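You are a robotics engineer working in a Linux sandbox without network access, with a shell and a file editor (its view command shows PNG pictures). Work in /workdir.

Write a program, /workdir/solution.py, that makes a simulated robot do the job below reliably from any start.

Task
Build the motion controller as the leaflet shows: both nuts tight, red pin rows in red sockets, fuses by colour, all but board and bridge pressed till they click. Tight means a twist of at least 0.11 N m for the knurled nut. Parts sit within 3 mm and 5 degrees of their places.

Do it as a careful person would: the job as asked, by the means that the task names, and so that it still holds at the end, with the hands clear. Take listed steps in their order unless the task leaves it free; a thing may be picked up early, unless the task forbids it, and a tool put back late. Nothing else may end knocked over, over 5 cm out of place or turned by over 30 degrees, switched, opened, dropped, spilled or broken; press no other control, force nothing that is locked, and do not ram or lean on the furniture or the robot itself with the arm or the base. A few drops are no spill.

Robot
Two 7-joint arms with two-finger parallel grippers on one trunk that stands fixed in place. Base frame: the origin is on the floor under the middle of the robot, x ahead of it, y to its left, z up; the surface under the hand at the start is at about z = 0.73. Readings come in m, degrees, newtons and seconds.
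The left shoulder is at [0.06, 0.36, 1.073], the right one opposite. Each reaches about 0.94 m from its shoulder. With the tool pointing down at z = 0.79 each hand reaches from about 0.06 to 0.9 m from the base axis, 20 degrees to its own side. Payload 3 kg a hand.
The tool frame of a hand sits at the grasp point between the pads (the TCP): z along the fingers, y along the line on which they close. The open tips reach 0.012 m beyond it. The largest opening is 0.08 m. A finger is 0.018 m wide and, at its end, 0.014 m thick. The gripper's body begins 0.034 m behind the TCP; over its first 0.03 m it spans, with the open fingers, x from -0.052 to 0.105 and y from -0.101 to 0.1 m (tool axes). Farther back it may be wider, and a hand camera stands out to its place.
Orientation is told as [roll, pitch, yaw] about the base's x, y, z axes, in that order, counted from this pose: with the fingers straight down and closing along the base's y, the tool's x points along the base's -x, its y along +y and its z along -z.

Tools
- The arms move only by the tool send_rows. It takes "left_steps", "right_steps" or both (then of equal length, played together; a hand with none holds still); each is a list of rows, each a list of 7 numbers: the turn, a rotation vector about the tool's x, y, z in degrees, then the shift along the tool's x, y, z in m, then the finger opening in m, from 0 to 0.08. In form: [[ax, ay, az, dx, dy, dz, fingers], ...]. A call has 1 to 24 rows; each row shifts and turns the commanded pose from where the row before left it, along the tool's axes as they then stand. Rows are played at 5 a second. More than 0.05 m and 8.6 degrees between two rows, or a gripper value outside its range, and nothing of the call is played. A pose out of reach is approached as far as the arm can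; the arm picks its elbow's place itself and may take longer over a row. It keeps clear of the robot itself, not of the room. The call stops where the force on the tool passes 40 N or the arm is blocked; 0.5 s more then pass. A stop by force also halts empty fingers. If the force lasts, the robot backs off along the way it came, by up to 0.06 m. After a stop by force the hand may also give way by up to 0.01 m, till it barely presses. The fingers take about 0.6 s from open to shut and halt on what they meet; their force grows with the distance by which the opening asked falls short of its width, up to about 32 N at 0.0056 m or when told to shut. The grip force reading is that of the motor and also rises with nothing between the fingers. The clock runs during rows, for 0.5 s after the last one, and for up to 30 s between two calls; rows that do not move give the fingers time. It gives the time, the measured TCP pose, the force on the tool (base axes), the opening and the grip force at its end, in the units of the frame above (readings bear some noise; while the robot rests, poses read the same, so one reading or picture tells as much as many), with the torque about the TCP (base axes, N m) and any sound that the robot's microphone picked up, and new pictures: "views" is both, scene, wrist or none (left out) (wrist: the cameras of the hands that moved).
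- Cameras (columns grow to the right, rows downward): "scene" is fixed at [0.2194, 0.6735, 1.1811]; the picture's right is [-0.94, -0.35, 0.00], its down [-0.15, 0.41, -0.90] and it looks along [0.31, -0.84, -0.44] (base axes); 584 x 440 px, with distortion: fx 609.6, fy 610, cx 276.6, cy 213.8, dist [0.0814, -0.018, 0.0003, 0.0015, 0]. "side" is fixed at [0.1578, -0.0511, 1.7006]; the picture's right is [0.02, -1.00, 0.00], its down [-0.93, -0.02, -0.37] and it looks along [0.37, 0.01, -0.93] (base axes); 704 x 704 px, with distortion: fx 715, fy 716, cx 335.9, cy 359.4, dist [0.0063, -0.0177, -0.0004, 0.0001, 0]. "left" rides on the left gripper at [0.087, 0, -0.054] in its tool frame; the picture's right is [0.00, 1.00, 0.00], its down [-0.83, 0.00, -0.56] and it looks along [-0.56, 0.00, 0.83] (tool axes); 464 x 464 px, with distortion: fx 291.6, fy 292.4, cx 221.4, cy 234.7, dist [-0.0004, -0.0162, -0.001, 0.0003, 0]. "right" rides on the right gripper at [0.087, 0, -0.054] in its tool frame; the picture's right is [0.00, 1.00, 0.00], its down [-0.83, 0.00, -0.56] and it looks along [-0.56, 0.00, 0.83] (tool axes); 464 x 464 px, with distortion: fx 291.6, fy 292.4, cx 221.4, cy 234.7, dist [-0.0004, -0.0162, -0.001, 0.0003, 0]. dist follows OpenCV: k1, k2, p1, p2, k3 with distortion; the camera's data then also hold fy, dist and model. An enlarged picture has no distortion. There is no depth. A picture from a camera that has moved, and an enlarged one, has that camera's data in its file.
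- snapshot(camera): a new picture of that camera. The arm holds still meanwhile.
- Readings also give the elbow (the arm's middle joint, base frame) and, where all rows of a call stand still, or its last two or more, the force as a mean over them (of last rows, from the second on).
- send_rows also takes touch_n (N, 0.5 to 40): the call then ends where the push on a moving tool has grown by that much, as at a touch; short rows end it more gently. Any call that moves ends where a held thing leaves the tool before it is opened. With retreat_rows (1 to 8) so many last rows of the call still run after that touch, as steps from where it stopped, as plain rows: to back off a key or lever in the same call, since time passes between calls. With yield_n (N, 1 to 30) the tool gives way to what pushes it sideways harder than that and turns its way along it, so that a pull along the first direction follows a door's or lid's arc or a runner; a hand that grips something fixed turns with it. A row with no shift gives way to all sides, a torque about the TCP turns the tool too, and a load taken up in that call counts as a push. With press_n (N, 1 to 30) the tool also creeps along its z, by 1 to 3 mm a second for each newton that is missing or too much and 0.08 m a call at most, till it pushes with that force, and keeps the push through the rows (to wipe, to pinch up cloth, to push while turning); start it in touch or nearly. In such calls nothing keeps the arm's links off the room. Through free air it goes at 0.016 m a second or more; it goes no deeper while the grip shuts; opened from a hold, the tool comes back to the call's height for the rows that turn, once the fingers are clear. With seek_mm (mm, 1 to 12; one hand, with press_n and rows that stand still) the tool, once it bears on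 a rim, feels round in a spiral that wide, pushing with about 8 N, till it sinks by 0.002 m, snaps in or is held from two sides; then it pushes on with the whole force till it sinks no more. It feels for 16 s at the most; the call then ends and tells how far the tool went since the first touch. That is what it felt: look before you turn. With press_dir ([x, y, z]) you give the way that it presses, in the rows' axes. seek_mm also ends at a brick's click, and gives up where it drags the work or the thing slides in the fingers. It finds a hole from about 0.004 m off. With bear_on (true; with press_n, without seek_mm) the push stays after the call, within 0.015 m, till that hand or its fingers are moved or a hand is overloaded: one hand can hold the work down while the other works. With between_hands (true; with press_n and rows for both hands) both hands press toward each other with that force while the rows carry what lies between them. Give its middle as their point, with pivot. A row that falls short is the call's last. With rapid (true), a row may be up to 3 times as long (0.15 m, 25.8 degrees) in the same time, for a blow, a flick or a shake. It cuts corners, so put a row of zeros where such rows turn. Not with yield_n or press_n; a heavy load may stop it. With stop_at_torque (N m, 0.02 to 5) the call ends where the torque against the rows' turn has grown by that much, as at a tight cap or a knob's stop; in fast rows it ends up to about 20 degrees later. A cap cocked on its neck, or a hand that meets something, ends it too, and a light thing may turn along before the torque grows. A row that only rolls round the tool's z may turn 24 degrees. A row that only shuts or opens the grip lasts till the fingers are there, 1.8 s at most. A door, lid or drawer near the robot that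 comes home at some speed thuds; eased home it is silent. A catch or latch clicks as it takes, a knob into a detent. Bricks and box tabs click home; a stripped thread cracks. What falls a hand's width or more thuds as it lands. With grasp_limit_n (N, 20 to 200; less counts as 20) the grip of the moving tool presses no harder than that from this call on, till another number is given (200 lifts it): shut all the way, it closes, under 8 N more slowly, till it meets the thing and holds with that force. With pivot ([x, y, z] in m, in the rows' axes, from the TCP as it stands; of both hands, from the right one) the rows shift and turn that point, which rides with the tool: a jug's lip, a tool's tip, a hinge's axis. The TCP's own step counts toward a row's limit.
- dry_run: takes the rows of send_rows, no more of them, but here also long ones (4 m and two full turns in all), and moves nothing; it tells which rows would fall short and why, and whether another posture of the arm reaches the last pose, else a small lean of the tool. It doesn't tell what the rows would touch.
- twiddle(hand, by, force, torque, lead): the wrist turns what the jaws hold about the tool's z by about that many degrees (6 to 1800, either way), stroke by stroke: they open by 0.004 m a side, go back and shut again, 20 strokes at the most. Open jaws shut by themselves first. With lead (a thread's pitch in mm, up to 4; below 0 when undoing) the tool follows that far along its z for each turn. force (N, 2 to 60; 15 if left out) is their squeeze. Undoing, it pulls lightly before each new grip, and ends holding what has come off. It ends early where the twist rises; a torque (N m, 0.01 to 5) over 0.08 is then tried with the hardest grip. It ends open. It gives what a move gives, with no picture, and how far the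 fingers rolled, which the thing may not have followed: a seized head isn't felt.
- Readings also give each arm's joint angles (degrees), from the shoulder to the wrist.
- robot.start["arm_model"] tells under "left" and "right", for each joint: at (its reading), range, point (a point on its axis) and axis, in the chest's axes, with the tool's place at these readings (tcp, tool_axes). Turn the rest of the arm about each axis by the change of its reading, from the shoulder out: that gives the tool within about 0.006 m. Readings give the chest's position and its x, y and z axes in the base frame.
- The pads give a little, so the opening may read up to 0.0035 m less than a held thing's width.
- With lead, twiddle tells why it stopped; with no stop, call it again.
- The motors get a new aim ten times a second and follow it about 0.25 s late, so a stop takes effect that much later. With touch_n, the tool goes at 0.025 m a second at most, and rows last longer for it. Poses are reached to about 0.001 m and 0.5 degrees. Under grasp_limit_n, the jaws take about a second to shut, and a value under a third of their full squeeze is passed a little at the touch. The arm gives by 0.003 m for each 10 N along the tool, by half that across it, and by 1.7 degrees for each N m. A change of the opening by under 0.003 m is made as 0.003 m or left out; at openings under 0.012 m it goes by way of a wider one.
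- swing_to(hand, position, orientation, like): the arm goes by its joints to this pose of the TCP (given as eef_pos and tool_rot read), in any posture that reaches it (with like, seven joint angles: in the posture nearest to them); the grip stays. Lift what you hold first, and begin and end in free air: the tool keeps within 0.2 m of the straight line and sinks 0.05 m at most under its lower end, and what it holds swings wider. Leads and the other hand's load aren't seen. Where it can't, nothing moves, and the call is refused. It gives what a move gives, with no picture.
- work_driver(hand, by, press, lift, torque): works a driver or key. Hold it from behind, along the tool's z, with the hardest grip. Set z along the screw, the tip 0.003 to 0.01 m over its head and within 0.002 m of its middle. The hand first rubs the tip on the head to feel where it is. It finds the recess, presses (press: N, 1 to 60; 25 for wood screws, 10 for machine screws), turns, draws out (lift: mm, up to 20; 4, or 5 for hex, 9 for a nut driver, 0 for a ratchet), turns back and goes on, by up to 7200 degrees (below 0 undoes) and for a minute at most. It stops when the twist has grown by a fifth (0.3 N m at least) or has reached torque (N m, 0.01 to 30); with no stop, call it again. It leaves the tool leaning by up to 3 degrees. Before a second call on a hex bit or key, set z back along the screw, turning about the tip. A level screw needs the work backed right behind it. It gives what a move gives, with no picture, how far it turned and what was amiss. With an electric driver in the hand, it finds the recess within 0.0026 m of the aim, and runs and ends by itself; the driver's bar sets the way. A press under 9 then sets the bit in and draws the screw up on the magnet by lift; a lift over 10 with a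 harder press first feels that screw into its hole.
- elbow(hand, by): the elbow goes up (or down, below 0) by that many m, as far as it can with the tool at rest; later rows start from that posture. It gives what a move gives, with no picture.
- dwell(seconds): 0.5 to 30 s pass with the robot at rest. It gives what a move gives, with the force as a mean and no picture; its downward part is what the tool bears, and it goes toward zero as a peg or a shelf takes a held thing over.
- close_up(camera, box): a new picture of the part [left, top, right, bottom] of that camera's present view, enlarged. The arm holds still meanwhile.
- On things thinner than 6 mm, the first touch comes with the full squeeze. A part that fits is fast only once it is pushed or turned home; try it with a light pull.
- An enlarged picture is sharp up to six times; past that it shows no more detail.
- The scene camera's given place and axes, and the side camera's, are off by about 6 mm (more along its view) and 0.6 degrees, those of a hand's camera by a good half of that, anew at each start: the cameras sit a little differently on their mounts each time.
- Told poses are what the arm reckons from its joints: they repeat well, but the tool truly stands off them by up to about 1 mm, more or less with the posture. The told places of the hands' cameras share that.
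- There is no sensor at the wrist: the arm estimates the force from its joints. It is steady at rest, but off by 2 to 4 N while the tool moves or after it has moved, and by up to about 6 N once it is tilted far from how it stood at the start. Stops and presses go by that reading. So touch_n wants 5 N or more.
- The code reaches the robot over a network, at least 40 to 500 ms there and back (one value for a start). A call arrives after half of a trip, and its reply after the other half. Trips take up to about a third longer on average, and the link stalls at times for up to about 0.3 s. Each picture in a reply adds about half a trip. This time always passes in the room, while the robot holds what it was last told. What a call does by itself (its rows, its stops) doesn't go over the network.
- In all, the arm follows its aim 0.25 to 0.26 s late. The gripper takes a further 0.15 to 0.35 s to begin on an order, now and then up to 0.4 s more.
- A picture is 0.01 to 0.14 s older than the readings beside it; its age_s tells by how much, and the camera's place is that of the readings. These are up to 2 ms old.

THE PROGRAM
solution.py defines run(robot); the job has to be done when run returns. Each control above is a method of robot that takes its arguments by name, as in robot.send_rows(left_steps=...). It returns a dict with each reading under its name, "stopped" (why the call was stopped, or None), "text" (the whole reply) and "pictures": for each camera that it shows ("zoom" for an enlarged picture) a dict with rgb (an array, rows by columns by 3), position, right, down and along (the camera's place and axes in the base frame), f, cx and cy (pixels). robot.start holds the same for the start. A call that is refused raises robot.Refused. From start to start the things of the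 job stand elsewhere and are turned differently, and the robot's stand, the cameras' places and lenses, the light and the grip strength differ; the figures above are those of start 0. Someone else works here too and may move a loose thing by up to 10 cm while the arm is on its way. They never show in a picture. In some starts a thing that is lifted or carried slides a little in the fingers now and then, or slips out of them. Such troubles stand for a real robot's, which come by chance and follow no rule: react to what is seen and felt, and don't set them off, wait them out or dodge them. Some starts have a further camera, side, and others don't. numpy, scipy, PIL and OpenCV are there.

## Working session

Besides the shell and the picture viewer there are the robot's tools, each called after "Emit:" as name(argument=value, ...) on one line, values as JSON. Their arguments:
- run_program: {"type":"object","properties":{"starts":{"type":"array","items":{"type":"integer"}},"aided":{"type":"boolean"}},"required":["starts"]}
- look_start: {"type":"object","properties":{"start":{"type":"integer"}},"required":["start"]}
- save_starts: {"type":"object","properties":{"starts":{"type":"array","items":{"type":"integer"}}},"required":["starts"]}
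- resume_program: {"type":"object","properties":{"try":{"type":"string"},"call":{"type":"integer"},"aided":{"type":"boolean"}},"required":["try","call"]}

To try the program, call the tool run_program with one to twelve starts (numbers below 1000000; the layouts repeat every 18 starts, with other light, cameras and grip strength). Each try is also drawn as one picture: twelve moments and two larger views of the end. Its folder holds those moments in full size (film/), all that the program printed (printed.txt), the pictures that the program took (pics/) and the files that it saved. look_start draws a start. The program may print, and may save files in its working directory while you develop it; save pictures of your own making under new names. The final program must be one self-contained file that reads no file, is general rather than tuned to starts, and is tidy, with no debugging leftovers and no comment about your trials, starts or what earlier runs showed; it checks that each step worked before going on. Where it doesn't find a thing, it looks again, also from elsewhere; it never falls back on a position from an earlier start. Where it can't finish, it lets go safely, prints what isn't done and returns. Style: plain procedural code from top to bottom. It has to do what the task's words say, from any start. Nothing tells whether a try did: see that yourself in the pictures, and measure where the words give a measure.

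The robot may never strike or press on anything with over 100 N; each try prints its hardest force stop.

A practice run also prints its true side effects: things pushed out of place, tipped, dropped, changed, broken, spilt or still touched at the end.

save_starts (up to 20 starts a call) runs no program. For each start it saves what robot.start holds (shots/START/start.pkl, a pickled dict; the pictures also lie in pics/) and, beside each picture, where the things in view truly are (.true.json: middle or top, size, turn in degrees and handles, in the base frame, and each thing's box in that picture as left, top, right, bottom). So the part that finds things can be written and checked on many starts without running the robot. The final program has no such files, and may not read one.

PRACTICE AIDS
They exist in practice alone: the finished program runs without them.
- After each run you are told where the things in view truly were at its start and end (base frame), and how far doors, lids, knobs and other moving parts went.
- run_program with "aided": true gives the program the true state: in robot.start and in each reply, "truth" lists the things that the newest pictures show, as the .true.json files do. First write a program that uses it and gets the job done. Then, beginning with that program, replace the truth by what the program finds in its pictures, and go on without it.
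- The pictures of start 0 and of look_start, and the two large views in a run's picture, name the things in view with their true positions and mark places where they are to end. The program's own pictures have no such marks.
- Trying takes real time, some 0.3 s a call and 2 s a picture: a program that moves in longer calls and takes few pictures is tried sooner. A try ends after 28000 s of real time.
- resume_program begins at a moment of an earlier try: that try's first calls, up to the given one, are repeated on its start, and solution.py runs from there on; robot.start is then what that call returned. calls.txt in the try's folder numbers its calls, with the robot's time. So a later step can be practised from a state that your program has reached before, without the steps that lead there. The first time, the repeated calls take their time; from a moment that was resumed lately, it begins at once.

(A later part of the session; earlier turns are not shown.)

```bash
cd /workdir && ls && wc -l src/* && cat src/a_head.py src/b_arm.py
```

```text
build.py
cal0.py
cal1.py
cal2.py
dat.py
data0.pkl
he0.npy
lib.py
lib0.py
mock0.py
mont.py
ortho0.py
pics
room0.py
runs
s_all.py
s_drv.py
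s_fin.py
s_psu.py
shape.py
shots
solution.py
src
start0
t1.py
t_arm.py
truth.py
v
x1.py
x2.py
   89 src/a_head.py
  147 src/b_arm.py
  279 src/c_model.py
   87 src/d_parts.py
  202 src/e_motion.py
   86 src/f_look.py
  890 total
"""Builds the motion controller from the leaflet with two arms.

The hand cameras are calibrated on the fingers and on the vent holes of the power supply. Every
part is found by colour and measured by fitting a model of its edges to enlarged pictures. Parts
that lie on their side are stood up by passing them from one hand to the other. Each move is
checked against a model of the room, and each step is checked before the next one begins.

Poses are 4 x 4 matrices in metres; the sizes of parts are written in millimetres.
"""
import itertools

import cv2
import numpy as np
from scipy.optimize import least_squares
from scipy.spatial import ConvexHull, cKDTree
from scipy.spatial.transform import Rotation

MM = 0.001
HANDS = ("right", "left")
OTHER = {"left": "right", "right": "left"}

# What the program knows at present: the robot, its last readings, the room and the things in it.
state = {}
arms = {"right": {}, "left": {}}
things = []


class Trouble(Exception):
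    """A step did not work."""


# ---------------------------------------------------------------------------------------------
# Poses
# ---------------------------------------------------------------------------------------------

def pose(position=(0, 0, 0), rotation=None):
    result = np.eye(4)
    result[:3, 3] = position
    if rotation is not None:
        result[:3, :3] = rotation
    return result


def shift(x=0.0, y=0.0, z=0.0):
    return pose((x, y, z))


def turn(axis, degrees):
    return pose(rotation=Rotation.from_euler(axis, degrees, degrees=True).as_matrix())


def from_vector(vector):
    """The pose of a shift (m) and a rotation vector (radians)."""
    return pose(vector[:3], Rotation.from_rotvec(vector[3:]).as_matrix())


def to_vector(matrix):
    return np.r_[matrix[:3, 3], Rotation.from_matrix(matrix[:3, :3]).as_rotvec()]


def inverse(matrix):
    return pose(-matrix[:3, :3].T @ matrix[:3, 3], matrix[:3, :3].T)


def moved(matrix, points):
    return np.asarray(points, float) @ matrix[:3, :3].T + matrix[:3, 3]


def raised(matrix, height):
    return shift(z=height) @ matrix


def apart(first, second):
    """The distance (m) and the angle (degrees) between two poses."""
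    step = to_vector(inverse(first) @ second)
    return np.linalg.norm(step[:3]), np.degrees(np.linalg.norm(step[3:]))


def unit(vector):
    return vector / (np.linalg.norm(vector, axis=-1, keepdims=True) + 1e-12)


FINGERS_DOWN = turn("y", 180)


def hand_pose(position, yaw=0.0, pitch=0.0):
    return pose(position) @ turn("z", yaw) @ turn("y", pitch) @ FINGERS_DOWN


# ---------------------------------------------------------------------------------------------
# The shape and the reach of the arms
# ---------------------------------------------------------------------------------------------

# The right arm's links (offset, length, twist) and the mapping from their angles to the joints'
# readings. The left arm is its mirror image.
LINKS = ((0, 0, 0), (0, 0, -90), (0, 0.316, 90), (0.0825, 0, 90), (-0.0825, 0.384, -90), (0, 0, 90),
         (0.088, 0, 90))
LINK_FRAMES = [turn("x", twist) @ shift(offset, 0, length) for offset, length, twist in LINKS]
TOOL_ON_WRIST = shift(z=0.207) @ turn("z", 135)
JOINT_SIGN = np.array([1, 1, 1, -1, 1, -1, 1])
JOINT_ZERO = np.array([0, 0, 0, 0, 0, 180, -45])
SHOULDER = np.array([0.06, -0.36, 1.073])
MIRROR = {"right": np.eye(4), "left": np.diag([1.0, -1, 1, 1])}
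JOINT_LOW = np.array([-150, -90, -150, -165, -152, 12, -152])
JOINT_HIGH = np.array([150, 90, 150, -34, 152, 200, 152])


def lump(low, high, radius=0.0):
    """A box with rounded edges, given in mm, as one row: middle, axes, half sizes, radius."""
    low, high = np.array(low) * MM, np.array(high) * MM
    return np.r_[(low + high) / 2, np.eye(3).ravel(), np.abs(high - low) / 2, radius * MM][None]


def placed(matrix, lumps):
    """The lumps at one pose, or at each of a stack of poses."""
    rotation = matrix[..., None, :3, :3]
    middle = (rotation @ lumps[:, :3, None])[..., 0] + matrix[..., None, :3, 3]
    axes = rotation @ lumps[:, 3:12].reshape(-1, 3, 3)
    sizes = np.broadcast_to(lumps[:, 12:], middle.shape[:-1] + (4,))
    return np.concatenate([middle, axes.reshape(middle.shape[:-1] + (9,)), sizes], -1)


def clearance(lumps, others, limit=0.05):
    """How far a set of lumps, or each of a stack of sets, at least stays from the others."""
    flat = lumps.reshape(-1, 16)
    result = np.full(len(flat), limit)
    axes = others[:, 3:12].reshape(-1, 3, 3)
    local = np.abs((flat[:, :3] @ axes).transpose(1, 0, 2) - np.einsum("ni,nij->nj", others[:, :3], axes))
    rough = np.linalg.norm(np.maximum(local - others[:, 12:15], 0), axis=2) - others[:, 15]
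    rough -= (np.linalg.norm(flat[:, 12:15], axis=1) + flat[:, 15])[:, None]
    rows, columns = np.nonzero(rough < limit)
    for begin in range(0, len(rows), 20000):
        i, j = rows[begin:begin + 20000], columns[begin:begin + 20000]
        a, b = flat[i], others[j]
        axes_a = a[:, 3:12].reshape(-1, 3, 3)
        relative = axes_a.transpose(0, 2, 1) @ axes[j]
        between = np.einsum("ni,nij->nj", b[:, :3] - a[:, :3], axes_a)
        own, theirs = np.broadcast_to(np.eye(3), relative.shape), relative.transpose(0, 2, 1)
        near_a = np.clip(between, -a[:, 12:15], a[:, 12:15])
        towards = np.clip(np.einsum("ni,nij->nj", near_a - between, relative), -b[:, 12:15], b[:, 12:15])
        near_b = between + np.einsum("nij,nj->ni", relative, towards)
        nearest = near_b - np.clip(near_b, -a[:, 12:15], a[:, 12:15])
        crossed = np.cross(own[:, :, None], theirs[:, None]).reshape(-1, 9, 3)
        ways = np.concatenate([own, theirs, crossed, nearest[:, None]], 1)
        length = np.linalg.norm(ways, axis=2)
        span = (np.abs(ways @ between[:, :, None]) - np.abs(ways) @ a[:, 12:15, None]
                - np.abs(ways @ relative) @ b[:, 12:15, None])[..., 0]
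        gap = np.where(length > 1e-5, span / np.maximum(length, 1e-5), -1).max(1) - a[:, 15] - b[:, 15]
        np.minimum.at(result, i, np.maximum(gap, rough[i, j]))
    return result.reshape(lumps.shape[:-1]).min(-1)


ARM_LUMPS = ((0, lump((0, 0, -300), (0, 0, -60), 75)), (0, lump((0, -75, 0), (0, 75, 0), 60)),
             (2, lump((0, 0, -250), (0, 0, -70), 62)), (3, lump((0, 0, -58), (0, 0, 58), 57)),
             (4, lump((0, 0, -320), (0, 0, -220), 60)), (4, lump((-10, 50, -200), (10, 80, -140), 32)),
             (4, lump((-10, 80, -140), (10, 95, -30), 28)), (4, lump((0, 0, 0), (0, 80, 0), 54)),
             (5, lump((10, -5, 0), (88, 32, 0), 50)), (6, lump((0, 0, 10), (0, 0, 70), 46)),
             (6, placed(turn("z", 45), lump((40, -14, 76), (68, 14, 86), 18))))
PALM = np.vstack([lump((-15, -94, -50), (15, 94, -40), 6), lump((-14, -93, -98), (14, 93, -55), 10),
                  lump((-52, -17, -82), (-28, 17, -44)), lump((40, -7, -85), (85, 7, -62)),
                  placed(shift(0.089, 0, -0.062) @ turn("y", -34), lump((-13, -13, -13), (13, 13, 13)))])
FINGER = np.vstack([lump((-9, 0, -7), (9, 15, 12)), lump((-10, 8, -20), (10, 22, -7)),
                    lump((-11, 10, -35), (11, 26, -20))])


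def finger_lumps(opening):
    one = placed(shift(y=opening / 2), FINGER)
    return np.vstack([one, placed(turn("z", 180), one)])


def hand_lumps(opening):
    return np.vstack([finger_lumps(opening), PALM])


def link_poses(hand, angles):
    """The pose of each link, for link angles in degrees (one posture or a stack)."""
    angles = np.radians(angles)
    frame, frames = MIRROR[hand] @ pose(SHOULDER), []
    for index, link in enumerate(LINK_FRAMES):
        spin = np.zeros(angles.shape[:-1] + (4, 4)) + np.eye(4)
        spin[..., 0, 0] = spin[..., 1, 1] = np.cos(angles[..., index])
        spin[..., 1, 0] = np.sin(angles[..., index])
        spin[..., 0, 1] = -spin[..., 1, 0]
        frame = frame @ link @ spin
        frames.append(frame)
    return frames


def tool_pose(hand, angles):
    return link_poses(hand, angles)[6] @ TOOL_ON_WRIST @ MIRROR[hand]


def arm_lumps(hand, angles, on_tool):
    frames = link_poses(hand, angles)
    return np.concatenate([placed(frames[link], lumps) for link, lumps in ARM_LUMPS]
                          + [placed(frames[6] @ TOOL_ON_WRIST @ MIRROR[hand], on_tool)], -2)


def all_postures(hand, tool):
    """Postures that reach the tool's pose, spread over the angles that the last joint can have."""
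    wrist = MIRROR[hand] @ tool @ MIRROR[hand] @ inverse(TOOL_ON_WRIST)
    q7 = np.radians(np.arange(JOINT_LOW[6], JOINT_HIGH[6], 0.25))
    sixth = wrist[:3, :3] @ Rotation.from_euler("ZX", np.c_[-q7, 0 * q7 - np.pi / 2]).as_matrix()
    back = np.einsum("nji,nj->ni", sixth, SHOULDER - wrist[:3, 3] + 0.088 * sixth[:, :, 0])
    upper, fore = np.hypot(0.316, 0.0825), np.hypot(0.384, 0.0825)
    cosine = (upper ** 2 + fore ** 2 - (back ** 2).sum(1)) / (2 * upper * fore)
    q4 = np.arccos(np.clip(cosine, -1, 1)) + np.arctan2(0.316, 0.0825) + np.arctan2(0.384, 0.0825) - 2 * np.pi
    across = 0.0825 - 0.0825 * np.cos(q4) - 0.316 * np.sin(q4)
    along = 0.0825 * np.sin(q4) - 0.316 * np.cos(q4) - 0.384
    sine = along / np.hypot(back[:, 0], back[:, 1])
    keep = np.nonzero((np.abs(cosine) < 1) & (np.abs(sine) < 1))[0]
    if not len(keep):
        return np.zeros((0, 7))
    keep = keep[::1 + len(keep) // 300]
    q4, q7, back, across, sine, sixth = (a[keep] for a in (q4, q7, back, across, sine, sixth))
    found = []
    for angle in (np.arcsin(sine), np.pi - np.arcsin(sine)):
        q6 = angle - np.arctan2(back[:, 1], back[:, 0])
        q5 = np.arctan2(0, across) - np.arctan2(-back[:, 2], np.cos(q6) * back[:, 0] - np.sin(q6) * back[:, 1])
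        third = sixth
        for q, twist in ((q6, 90), (q5, -90), (q4, 90)):
            third = third @ Rotation.from_euler("ZX", np.c_[-q, 0 * q - np.radians(twist)]).as_matrix()
        q2 = np.arccos(np.clip(third[:, 2, 2], -1, 1))
        q1, q3 = np.arctan2(third[:, 1, 2], third[:, 0, 2]), np.arctan2(third[:, 2, 1], -third[:, 2, 0])
        found += [np.c_[q1, q2, q3, q4, q5, q6, q7], np.c_[q1 + np.pi, -q2, q3 + np.pi, q4, q5, q6, q7]]
    found = (np.degrees(np.vstack(found)) - JOINT_LOW) % 360 + JOINT_LOW
    return found[(found <= JOINT_HIGH).all(1)]


def strain(angles):
    """How awkward postures are: twisted links, a stretched arm and joints near their ends."""
    room = np.minimum(angles - JOINT_LOW, JOINT_HIGH - angles)
    return (((angles / (110, 150, 55, np.inf, 90, np.inf, 170)) ** 2).sum(-1)
            + (np.maximum(1 - room / 20, 0) ** 2).sum(-1))
```

```bash
cd /workdir && cat src/c_model.py src/d_parts.py
```

```text
# ---------------------------------------------------------------------------------------------
# Models made of convex pieces, and what a camera sees of them
# ---------------------------------------------------------------------------------------------

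COLOURS = ("wood", "purple", "red", "blue", "navy", "yellow", "green", "orange", "brass", "grey", "black", "any")
ANY = COLOURS.index("any")
WOOD = np.array([160.0, 128, 92])
# Hue and its spread, least and most saturation, least brightness.
HUES = {"wood": (35, 19, 0.2, 0.55, 34), "purple": (275, 32, 0.25, 2, 20), "red": (353, 21, 0.4, 2, 24),
        "blue": (217, 24, 0.42, 2, 24), "yellow": (50, 12, 0.62, 2, 50), "green": (125, 52, 0.28, 2, 16),
        "orange": (23, 11, 0.62, 2, 45), "brass": (45, 21, 0.52, 2, 24), "navy": (230, 38, 0.16, 2, 20)}
SIGNS = np.array(list(itertools.product((-1, 1), repeat=3)))


def cuboid(colour, x, y, bottom, top, width, depth, bevel=0.0):
    half = np.array([width, depth, top - bottom]) / 2
    corners = SIGNS * half if not bevel else np.vstack([SIGNS * (half - bevel * (1 - axis)) for axis in np.eye(3)])
    return colour, corners + (x, y, (bottom + top) / 2)


def plate(colour, bottom, top, width, depth, radius):
    angles = np.radians(np.arange(0, 91, 22.5))
    arc = np.c_[np.cos(angles), np.sin(angles)] * radius + (width / 2 - radius, depth / 2 - radius)
    return colour, np.vstack([np.c_[arc * sign[:2], np.full(len(arc), top if sign[2] > 0 else bottom)]
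                              for sign in SIGNS])


def turned(colour, x, y, profile, sides=20):
    """A round piece from its (height, radius) pairs."""
    angles = np.arange(sides) * 2 * np.pi / sides
    return colour, np.vstack([np.c_[x + radius * np.cos(angles), y + radius * np.sin(angles), 0 * angles + height]
                              for height, radius in profile])


def spot(colour, x, y, height, radius):
    """A round mark or the mouth of a hole in a level face."""
    return turned(colour, x, y, ((height - 0.1, radius), (height + 0.02, radius)), 24)


def make_model(pieces):
    corners, planes, edges, faces, owner = [], [], [], [], []
    for index, (_, points) in enumerate(pieces):
        hull = ConvexHull(points)
        same = np.abs(hull.equations[:, None] - hull.equations).max(2) < 1e-6
        face = same.argmax(1)
        first = sum(map(len, corners))
        for one, (triangle, neighbours) in enumerate(zip(hull.simplices, hull.neighbors)):
            for side, two in enumerate(neighbours):
                if face[one] < face[two]:
                    edges.append(np.delete(triangle, side) + first)
                    faces.append(hull.equations[[one, two], :3])
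                    owner.append(index)
        corners.append(points * MM)
        planes.append(hull.equations[np.unique(face)] * (1, 1, 1, MM))
    return dict(corners=np.vstack(corners), planes=planes, edges=np.array(edges), faces=np.array(faces),
                owner=np.array(owner), colour=np.array([COLOURS.index(colour) for colour, _ in pieces]),
                low=np.array([points.min(0) for points in corners]),
                high=np.array([points.max(0) for points in corners]))


def middle_of(model):
    return (model["low"].min(0) + model["high"].max(0)) / 2


def project(picture, points):
    local = moved(inverse(picture["pose"]), points)
    return local[..., :2] / np.maximum(local[..., 2:], 1e-4) * picture["f"] + picture["centre"]


def rays(picture, pixels):
    """Directions in the base frame, of length 1 along the camera's axis."""
    flat = (np.asarray(pixels, float) - picture["centre"]) / picture["f"]
    return np.concatenate([flat, np.ones(flat.shape[:-1] + (1,))], -1) @ picture["pose"][:3, :3].T


def on_level(picture, pixels, height):
    ways, eye = rays(picture, pixels), picture["pose"][:3, 3]
    return eye + ways * (height - eye[2]) / np.minimum(ways[..., 2:], -1e-3)


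def cast(picture, pixels, scene):
    """For each pixel: the depth, the entry of the scene [(model, pose)], its piece and the colour met."""
    ways = rays(picture, pixels)
    depth = np.full(len(ways), np.inf)
    entry, piece, colour = np.full((3, len(ways)), -1)
    for number, (model, place) in enumerate(scene):
        ends = np.where(SIGNS[None] < 0, model["low"][:, None], model["high"][:, None])
        outline = project(picture, moved(place, ends))
        low, high = outline.min(1), outline.max(1)
        covered = np.nonzero(((pixels >= low.min(0)) & (pixels <= high.max(0))).all(1))[0]
        if not len(covered):
            continue
        eye, local = moved(inverse(place), picture["pose"][:3, 3]), ways[covered] @ place[:3, :3]
        u, v = pixels[covered].T
        for index, planes in enumerate(model["planes"]):
            near = np.nonzero((u >= low[index, 0]) & (u <= high[index, 0])
                              & (v >= low[index, 1]) & (v <= high[index, 1]))[0]
            if not len(near):
                continue
            slope = planes[:, :3] @ local[near].T + 1e-15
            reach = -(planes[:, :3] @ eye + planes[:, 3])[:, None] / slope
            enter = np.where(slope < 0, reach, -np.inf).max(0)
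            hit = (enter > 0) & (enter < np.where(slope > 0, reach, np.inf).min(0)) & (enter < depth[covered[near]])
            rows = covered[near[hit]]
            depth[rows], entry[rows], piece[rows], colour[rows] = enter[hit], number, index, model["colour"][index]
    return depth, entry, piece, colour


def visible_edges(picture, model, place, others, spacing):
    """Points on those edges of the model that the picture should show, about spacing pixels apart."""
    ends = moved(place, model["corners"])[model["edges"]]
    facing = np.einsum("eki,ei->ek", model["faces"] @ place[:3, :3].T, picture["pose"][:3, 3] - ends[:, 0]) > 0
    crease = facing.all(1) & ((model["faces"][:, 0] * model["faces"][:, 1]).sum(1) < 0.5)
    ahead = (moved(inverse(picture["pose"]), ends)[..., 2] > 0.02).all(1)
    span = np.diff(project(picture, ends), axis=1)[:, 0]
    count = np.round(np.linalg.norm(span, axis=1) / spacing + 0.25).astype(int)
    count = np.minimum(count, 400) * (((facing.sum(1) == 1) | crease) & ahead)
    edge = np.repeat(np.arange(len(ends)), count)
    share = (np.arange(len(edge)) - np.repeat(np.cumsum(count) - count, count) + 0.5) / count[edge]
    points = ends[edge, 0] + share[:, None] * (ends[edge, 1] - ends[edge, 0])
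    pixels = project(picture, points)
    keep = ((pixels > 6) & (pixels < len(picture["rgb"]) - 7)).all(1)
    edge, share, points, pixels = edge[keep], share[keep], points[keep], pixels[keep]
    normal = unit(span[edge])[:, ::-1] * (1, -1)
    met = cast(picture, np.vstack([pixels - normal, pixels + normal]), [(model, place)] + others)
    depth, entry, piece, colour = (values.reshape(2, -1) for values in met)
    own = (entry == 0) & (piece == model["owner"][edge])
    outer, column = own[0].astype(int), np.arange(len(edge))
    inside, outside = model["colour"][model["owner"][edge]], colour[outer, column]
    behind = depth[outer, column] - moved(inverse(picture["pose"]), points)[:, 2]
    contour = (own.sum(0) == 1) & (behind > -0.5 * MM) & ((inside != outside) | (behind > 2 * MM))
    keep = contour | (own.all(0) & crease[edge])
    return {key: values[keep] for key, values in dict(
        points=moved(inverse(place), points), normal=normal * (2 * outer - 1)[:, None], inside=inside,
        outside=outside, edge=edge, share=share).items()}


def within(values, low, high, soft):
    return np.clip(np.minimum(values - low, high - values) / (2 * soft) + 0.5, 0, 1)


def colour_shares(rgb):
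    """How well each pixel of a white-balanced picture fits each colour, from 0 to 1."""
    hue, saturation, value = cv2.split(cv2.cvtColor(cv2.GaussianBlur(rgb, (0, 0), 0.7), cv2.COLOR_RGB2HSV))
    shares = {}
    for name, (middle, spread, palest, deepest, darkest) in HUES.items():
        shares[name] = (within((hue - middle + 180) % 360 - 180, -spread, spread, 3 + spread / 6)
                        * within(saturation, palest, deepest, 0.04) * within(value, darkest, 999, darkest / 4))
    dull = within(saturation, -1, 0.2 + 0.14 * within(hue, 170, 250, 15), 0.04)
    shares["grey"] = dull * within(value, 52, 999, 10)
    shares["black"] = np.maximum(within(value, -99, 30, 6), dull * within(value, -99, 95, 15))
    shares["any"] = 0.5 + 0 * hue
    return np.dstack([shares[name] for name in COLOURS])


def develop(shot, place, gains):
    """A picture ready for measuring, taken by a camera at this place."""
    rgb = shot["rgb"].astype(np.float32) * np.float32(gains)
    return dict(rgb=rgb, pose=place, f=shot["f"], centre=np.array([shot["cx"], shot["cy"]]),
                smooth=cv2.GaussianBlur(np.sqrt(rgb + 8) * 20, (0, 0), 0.9), shares=colour_shares(rgb))


def wood_gains(rgb):
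    """The gains that give the table top its usual colour."""
    pixels = cv2.blur(rgb.astype(np.float32), (5, 5))[::3, ::3].reshape(-1, 3) + 1
    tint = np.log(pixels[:, ::2] / pixels[:, 1:2])
    middle = np.log(WOOD[::2] / WOOD[1])
    for spread in (0.2, 0.12, 0.08, 0.08):
        wood = (np.linalg.norm(tint - middle, axis=1) < spread) & (pixels[:, 1] > 35) & (pixels[:, 0] < 250)
        if wood.sum() < 200:
            return np.ones(3)
        middle = np.median(tint[wood], 0)
    return WOOD / (np.exp([middle[0], 0, middle[1]]) * np.percentile(pixels[wood, 1], 65))


def evidence(shares):
    """For each colour, how much a pixel speaks for it rather than for bare table."""
    wood = shares[..., :1]
    result = shares * (1 - wood) - (1 - shares) * (0.3 + 0.7 * wood)
    result[..., ANY] = 0
    return result


def best_matches(picture, model, candidates, radius, others=(), normal=(0, 0, 1), detail=36):
    """Slides each candidate pose in its plane to where the colours fit best: (area, share, pose), best first."""
    eye = picture["pose"][:3, 3]
    scale = picture["f"] / moved(inverse(picture["pose"]) @ candidates[0], middle_of(model))[2]
    size = np.linalg.norm(model["high"].max(0) - model["low"].min(0)) * scale
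    step = max(1, int(round(size / detail)))
    count = len(picture["rgb"]) // step
    field = evidence(picture["shares"][:count * step, :count * step])
    field = field.reshape(count, step, count, step, -1).mean((1, 3))
    reach, margin = int(radius * scale / step) + 1, int((radius * scale + 2 * size) / step) + 2
    field = np.pad(field, ((margin, margin), (margin, margin), (0, 0)))
    found = []
    for place in candidates:
        outline = project(picture, moved(place, model["corners"])) / step
        low, high = np.floor(outline.min(0)).astype(int), np.ceil(outline.max(0)).astype(int) + 1
        if low.min() < reach - margin or high.max() > count + margin - reach:
            continue
        cells = np.stack(np.meshgrid(np.arange(low[0], high[0]), np.arange(low[1], high[1])), -1)
        _, entry, _, colour = cast(picture, (cells.reshape(-1, 2) + 0.5) * step - 0.5, [(model, place), *others])
        colour = np.where((entry == 0) & (colour != ANY), colour, -1).reshape(cells.shape[:2])
        (left, top), (right, bottom) = low + margin - reach, high + margin + reach
        total = np.zeros((2 * reach + 1, 2 * reach + 1), np.float32)
        for index in np.unique(colour[colour >= 0]):
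            total += cv2.matchTemplate(np.ascontiguousarray(field[top:bottom, left:right, index]),
                                       np.float32(colour == index), cv2.TM_CCORR)
        offsets = np.stack(np.meshgrid(*[np.arange(-reach, reach + 1)] * 2), -1)
        best = (total - 1e-3 * (offsets ** 2).sum(-1)).argmax()
        middle = moved(place, middle_of(model))
        way = rays(picture, project(picture, middle) + offsets.reshape(-1, 2)[best] * step)
        slid = eye + way * np.dot(middle - eye, normal) / np.dot(way, normal)
        score = total.ravel()[best]
        found.append((score * (step / scale) ** 2, score / max((colour >= 0).sum(), 1),
                      pose(slid - middle) @ place))
    return sorted(found, key=lambda match: -match[0])


def find_edges(picture, pixels, edges, window):
    """How far off each edge lies in the picture, along its normal, and how sure that is."""
    steps = np.arange(-np.ceil(window) - 3, np.ceil(window) + 3.1, 0.5)
    normal = edges["normal"]
    at = pixels[:, None] + steps[:, None] * normal[:, None]
    values = sum(cv2.remap(picture["smooth"], np.float32(at + aside * (normal[:, ::-1] * (1, -1))[:, None]), None,
                           cv2.INTER_LINEAR, borderMode=cv2.BORDER_REPLICATE) for aside in (-1.3, 0, 1.3)) / 3
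    slope = np.linalg.norm(values[:, 6:-4] - values[:, 4:-6], axis=2)
    u, v = np.clip(np.rint(at).astype(int), 0, len(picture["rgb"]) - 1).transpose(2, 0, 1)
    own = picture["shares"][v, u, edges["inside"][:, None]]
    inner, outer = (own[:, :-12] + own[:, 2:-10]) / 2, (own[:, 12:] + own[:, 10:-2]) / 2
    same = (edges["inside"] == edges["outside"])[:, None]
    colours = (0.25 + 0.75 * inner) * (1 - 0.6 * np.where(same, 1 - outer, outer))
    before, top, after = slope[:, :-2], slope[:, 1:-1], slope[:, 2:]
    sure = ((top >= before) & (top > after)) * np.clip((top - 2) / 8, 0, None) ** 0.5 * colours
    best = np.arange(len(sure)), (sure * np.exp(-0.7 * (steps[6:-6] / window) ** 2)).argmax(1)
    bend = np.maximum(2 * top - before - after, 1e-6)
    return steps[6:-6][best[1]] + 0.25 * np.clip((after - before) / bend, -1, 1)[best], np.minimum(sure[best], 1)


def fit_pose(pictures, model, place, slack, others=(), axes=None, windows=(6, 4, 2.5, 1.5), expected=None):
    """Refines a pose on the edges in the pictures; gives it and the share of the edges that were found.

    slack is how far the pose may stray from the expected one along (mm) and about (degrees) the axes.
    """
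    axes = np.eye(3) if axes is None else axes
    expected = place if expected is None else expected
    stiffness = 1 / (np.array(slack) * np.repeat((MM, np.pi / 180), 3)) ** 2
    middle, share = middle_of(model), 0.0
    for window in windows:
        slopes, offsets, weights = [], [], []
        centre = moved(place, middle)
        for picture in pictures:
            size = np.linalg.norm(np.ptp(project(picture, moved(place, model["corners"])), axis=0))
            edges = visible_edges(picture, model, place, list(others), np.clip(size / 70, 2, 5))
            if len(edges["points"]) < 8:
                continue
            points = moved(place, edges["points"])
            pixels = project(picture, points)
            offset, weight = find_edges(picture, pixels, edges, window)
            along = np.stack([((project(picture, points + 1e-5 * axis) - pixels) * edges["normal"]).sum(1) / 1e-5
                              for axis in axes.T], 1)
            slopes.append(np.c_[along, np.cross((points - centre) @ axes, along)])
            offsets.append(offset)
            weights.append(weight)
        if not slopes:
            return place, 0.0
        slopes, offsets, weights = np.vstack(slopes), np.concatenate(offsets), np.concatenate(weights)
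        strayed = np.r_[(centre - moved(expected, middle)) @ axes,
                        to_vector(place @ inverse(expected))[3:] @ axes]
        step = np.zeros(6)
        for tolerance in (1.0, 0.7, 0.5, 0.35, 0.3, 0.3):
            trust = 0.25 * weights / (1 + ((offsets - slopes @ step) / (window * tolerance)) ** 2)
            step = np.linalg.solve(slopes.T @ (slopes * trust[:, None]) + np.diag(stiffness),
                                   slopes.T @ (trust * offsets) - stiffness * strayed)
        place = pose(centre) @ from_vector(np.r_[axes @ step[:3], axes @ step[3:]]) @ pose(-centre) @ place
        share = np.mean((np.abs(offsets - slopes @ step) < 1) & (weights > 0.15))
    return place, share


# ---------------------------------------------------------------------------------------------
# The parts. Seen from the front of the finished controller, x is to the right, y to the back and
# z up; a part's origin lies in the face on which it is seated.
# ---------------------------------------------------------------------------------------------

STUDS = ((-81, -4), (81, -4))
POST_PINS = ((-99, 30), (99, 30))
DRIVER_SOCKETS = [(x, 31) for x in range(-60, 61, 24)]
FUSE_SOCKETS = {"red": (-50, -4), "blue": (-26, -4), "yellow": (30, -4)}
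BLOCK_SOCKETS = ((-56, -39), (-29, -39), (-2, -39))
RADIO_SOCKET = (44, -37)


def module(colour, row, pins):
    """A small circuit board on a red and a black row of pins."""
    length = pins * 2.54 + 0.05
    pieces = [cuboid(colour, 0, 0, 2.5, 4.1, 2 * row + 3, length, 0.24)]
    for x, shade in ((-row, "red"), (row, "black")):
        pieces += [cuboid(shade, x, 0, 0, 2.5, 2.8, length, 0.22), cuboid(shade, x, 0, 4.1, 5.1, 2.8, length, 0.22)]
        pieces += [turned("brass", x, 2.54 * (pin - pins / 2 + 0.5), ((-6, 0.42), (0, 0.42)), 4)
                   for pin in range(pins)]
    return pieces


def socket_pair(x, y, row, length):
    return [cuboid("red", x - row, y, 1.6, 10.1, 5.5, length), cuboid("black", x + row, y, 1.6, 10.1, 5.5, length)]


def finger_pair(opening):
    def tip(inner, outer):
        return np.array([(side * x, y, z) for side in (-1, 1) for y in (inner, outer)
                         for x, z in ((8.25, -6.2), (8.25, 9.5), (6.3, 11.5))])

    shank = np.array([(side * x, y, z) for side in (-1, 1)
                      for x, y, z in ((9, 8.2, -6.2), (9, 15.7, -6.2), (10.4, 17.5, -22.5),
                                      (10.4, 25.3, -22.5))])
    return make_model([(colour, (points + (0, opening / MM / 2, 0)) * (1, side, 1)) for side in (-1, 1)
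                       for colour, points in (("black", tip(0, 9.9)), ("any", tip(9.9, 14.9)), ("any", shank))])


SHAPES = {
    "power supply": [cuboid("grey", 0, 0, -30, 0, 214.4, 113.6, 0.8), cuboid("black", 66, -61, -25, -13, 66, 9)]
    + [turned("brass", x, y, ((0, 5.5), (8, 5.5)), 6) for x in (-81, 81) for y in (-44, -4, 43)]
    + [turned("any", x, y, ((8, 2), (18.3, 2), (20, 1)), 12) for x, y in STUDS]
    + [turned("any", 81, 43, ((8, 1.9), (13.5, 1.9), (16.5, 0.6)), 12)]
    + [turned("any", x, y, ((0, 3), (10.3, 3), (12.3, 1.7)), 12) for x, y in POST_PINS]
    + [turned("black", x, y, ((-0.1, 2), (0.02, 2)), 8) for x in range(-60, 61, 8) for y in range(-32, 33, 8)],
    "board": [plate("navy", 0, 1.6, 180, 104, 4), cuboid("any", 2.5, -3, 1.6, 23.5, 18.9, 15.9),
              cuboid("black", 56, -3, 1.6, 2.9, 14, 14)]
    + [spot("any", x, y, 1.6, 2.55) for x, y in STUDS + ((81, 43),)]
    + sum((socket_pair(x, y, 6.35, 22.8) for x, y in DRIVER_SOCKETS), socket_pair(*RADIO_SOCKET, 10.2, 17.6))
    + [cuboid(colour, x, y, 1.6, 10.6, 20.6, 7) for colour, (x, y) in FUSE_SOCKETS.items()]
    + [cuboid("green", x, y, 1.6, 11.1, 18.3, 11.3) for x, y in BLOCK_SOCKETS],
    "bridge": [plate("orange", 0, 7, 214, 48.2, 5), spot("any", 0, 0, 7, 18)]
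    + [piece for side in (-1, 1) for piece in (
        cuboid("orange", side * 22.75, 0, 7, 13, 1.6, 47.1), cuboid("orange", 0, side * 22.75, 7, 13, 43.9, 1.6),
        spot("any", side * 48, 0, 7, 13), spot("any", side * 99, 0, 7, 3.6))],
    "rack": [plate("black", 0, 2.5, 132, 28, 4)] + [cuboid("black", x, 0, 2.5, 10, 21, 7) for x in (-49, 0, 49)],
    "fan": [plate("black", 0, 20, 40, 40, 3.2), spot("grey", 0, 0, 20, 8)],
    "driver": module("purple", 6.35, 8) + [cuboid("purple", 0, 0, 4.1, 6.5, 9.6, 14.85, 0.24)]
    + [cuboid("purple", x, 0, 6.5, 17.5, 1.3, 14.85, 0.24) for x in (-4.15, -1.38, 1.38, 4.15)],
    "radio": module("black", 10.2, 6) + [cuboid("grey", 0, 0, 4.1, 10.4, 15.3, 12.9, 0.2)],
    "block": [cuboid("green", 0, 0, 0, 15, 17, 13, 0.64), cuboid("green", 0, 0, -8, 0, 13.55, 6.7, 0.5)],
    "nut": [turned("brass", 0, 0, ((0, 8.8), (12, 8.8))), spot("any", 0, 0, 12, 3.25)],
    "post": [turned("grey", 0, 0, ((0, 7.2), (49, 7.2))), turned("grey", 0, 0, ((49, 3), (57.5, 3), (59.3, 1.9)))],
    **{colour + " fuse": [cuboid(colour, 0, 0, 0, 11, 18.4, 4.65, 0.3), cuboid(colour, 0, 0, 11, 13, 19.15, 5.5, 0.3)]
       + [cuboid("grey", x, 0, -6.5, 0, 5.1, 0.7) for x in (-4.7, 4.7)] for colour in FUSE_SOCKETS},
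}
MODELS = {kind: make_model(pieces) for kind, pieces in SHAPES.items()}
LARGE = ("power supply", "board", "bridge", "rack")


def bulk(kind):
    """The room that a part takes up: its pieces if it is large, else one box."""
    low, high = MODELS[kind]["low"] / MM, MODELS[kind]["high"] / MM
    if kind in ("nut", "post"):
        radius = high[0, 0]
        return np.vstack([placed(turn("z", angle), lump((-radius, -radius / 2.4, 0), (radius, radius / 2.4, high[0, 2])))
                          for angle in (0, 45, 90, 135)] + [lump(low[-1], high[-1])])
    if kind in LARGE:
        return np.vstack([lump(one, two) for one, two in zip(low, high) if two[2] - one[2] > 0.5])
    return lump(low.min(0), high.max(0))


BULK = {kind: bulk(kind) for kind in MODELS}
```

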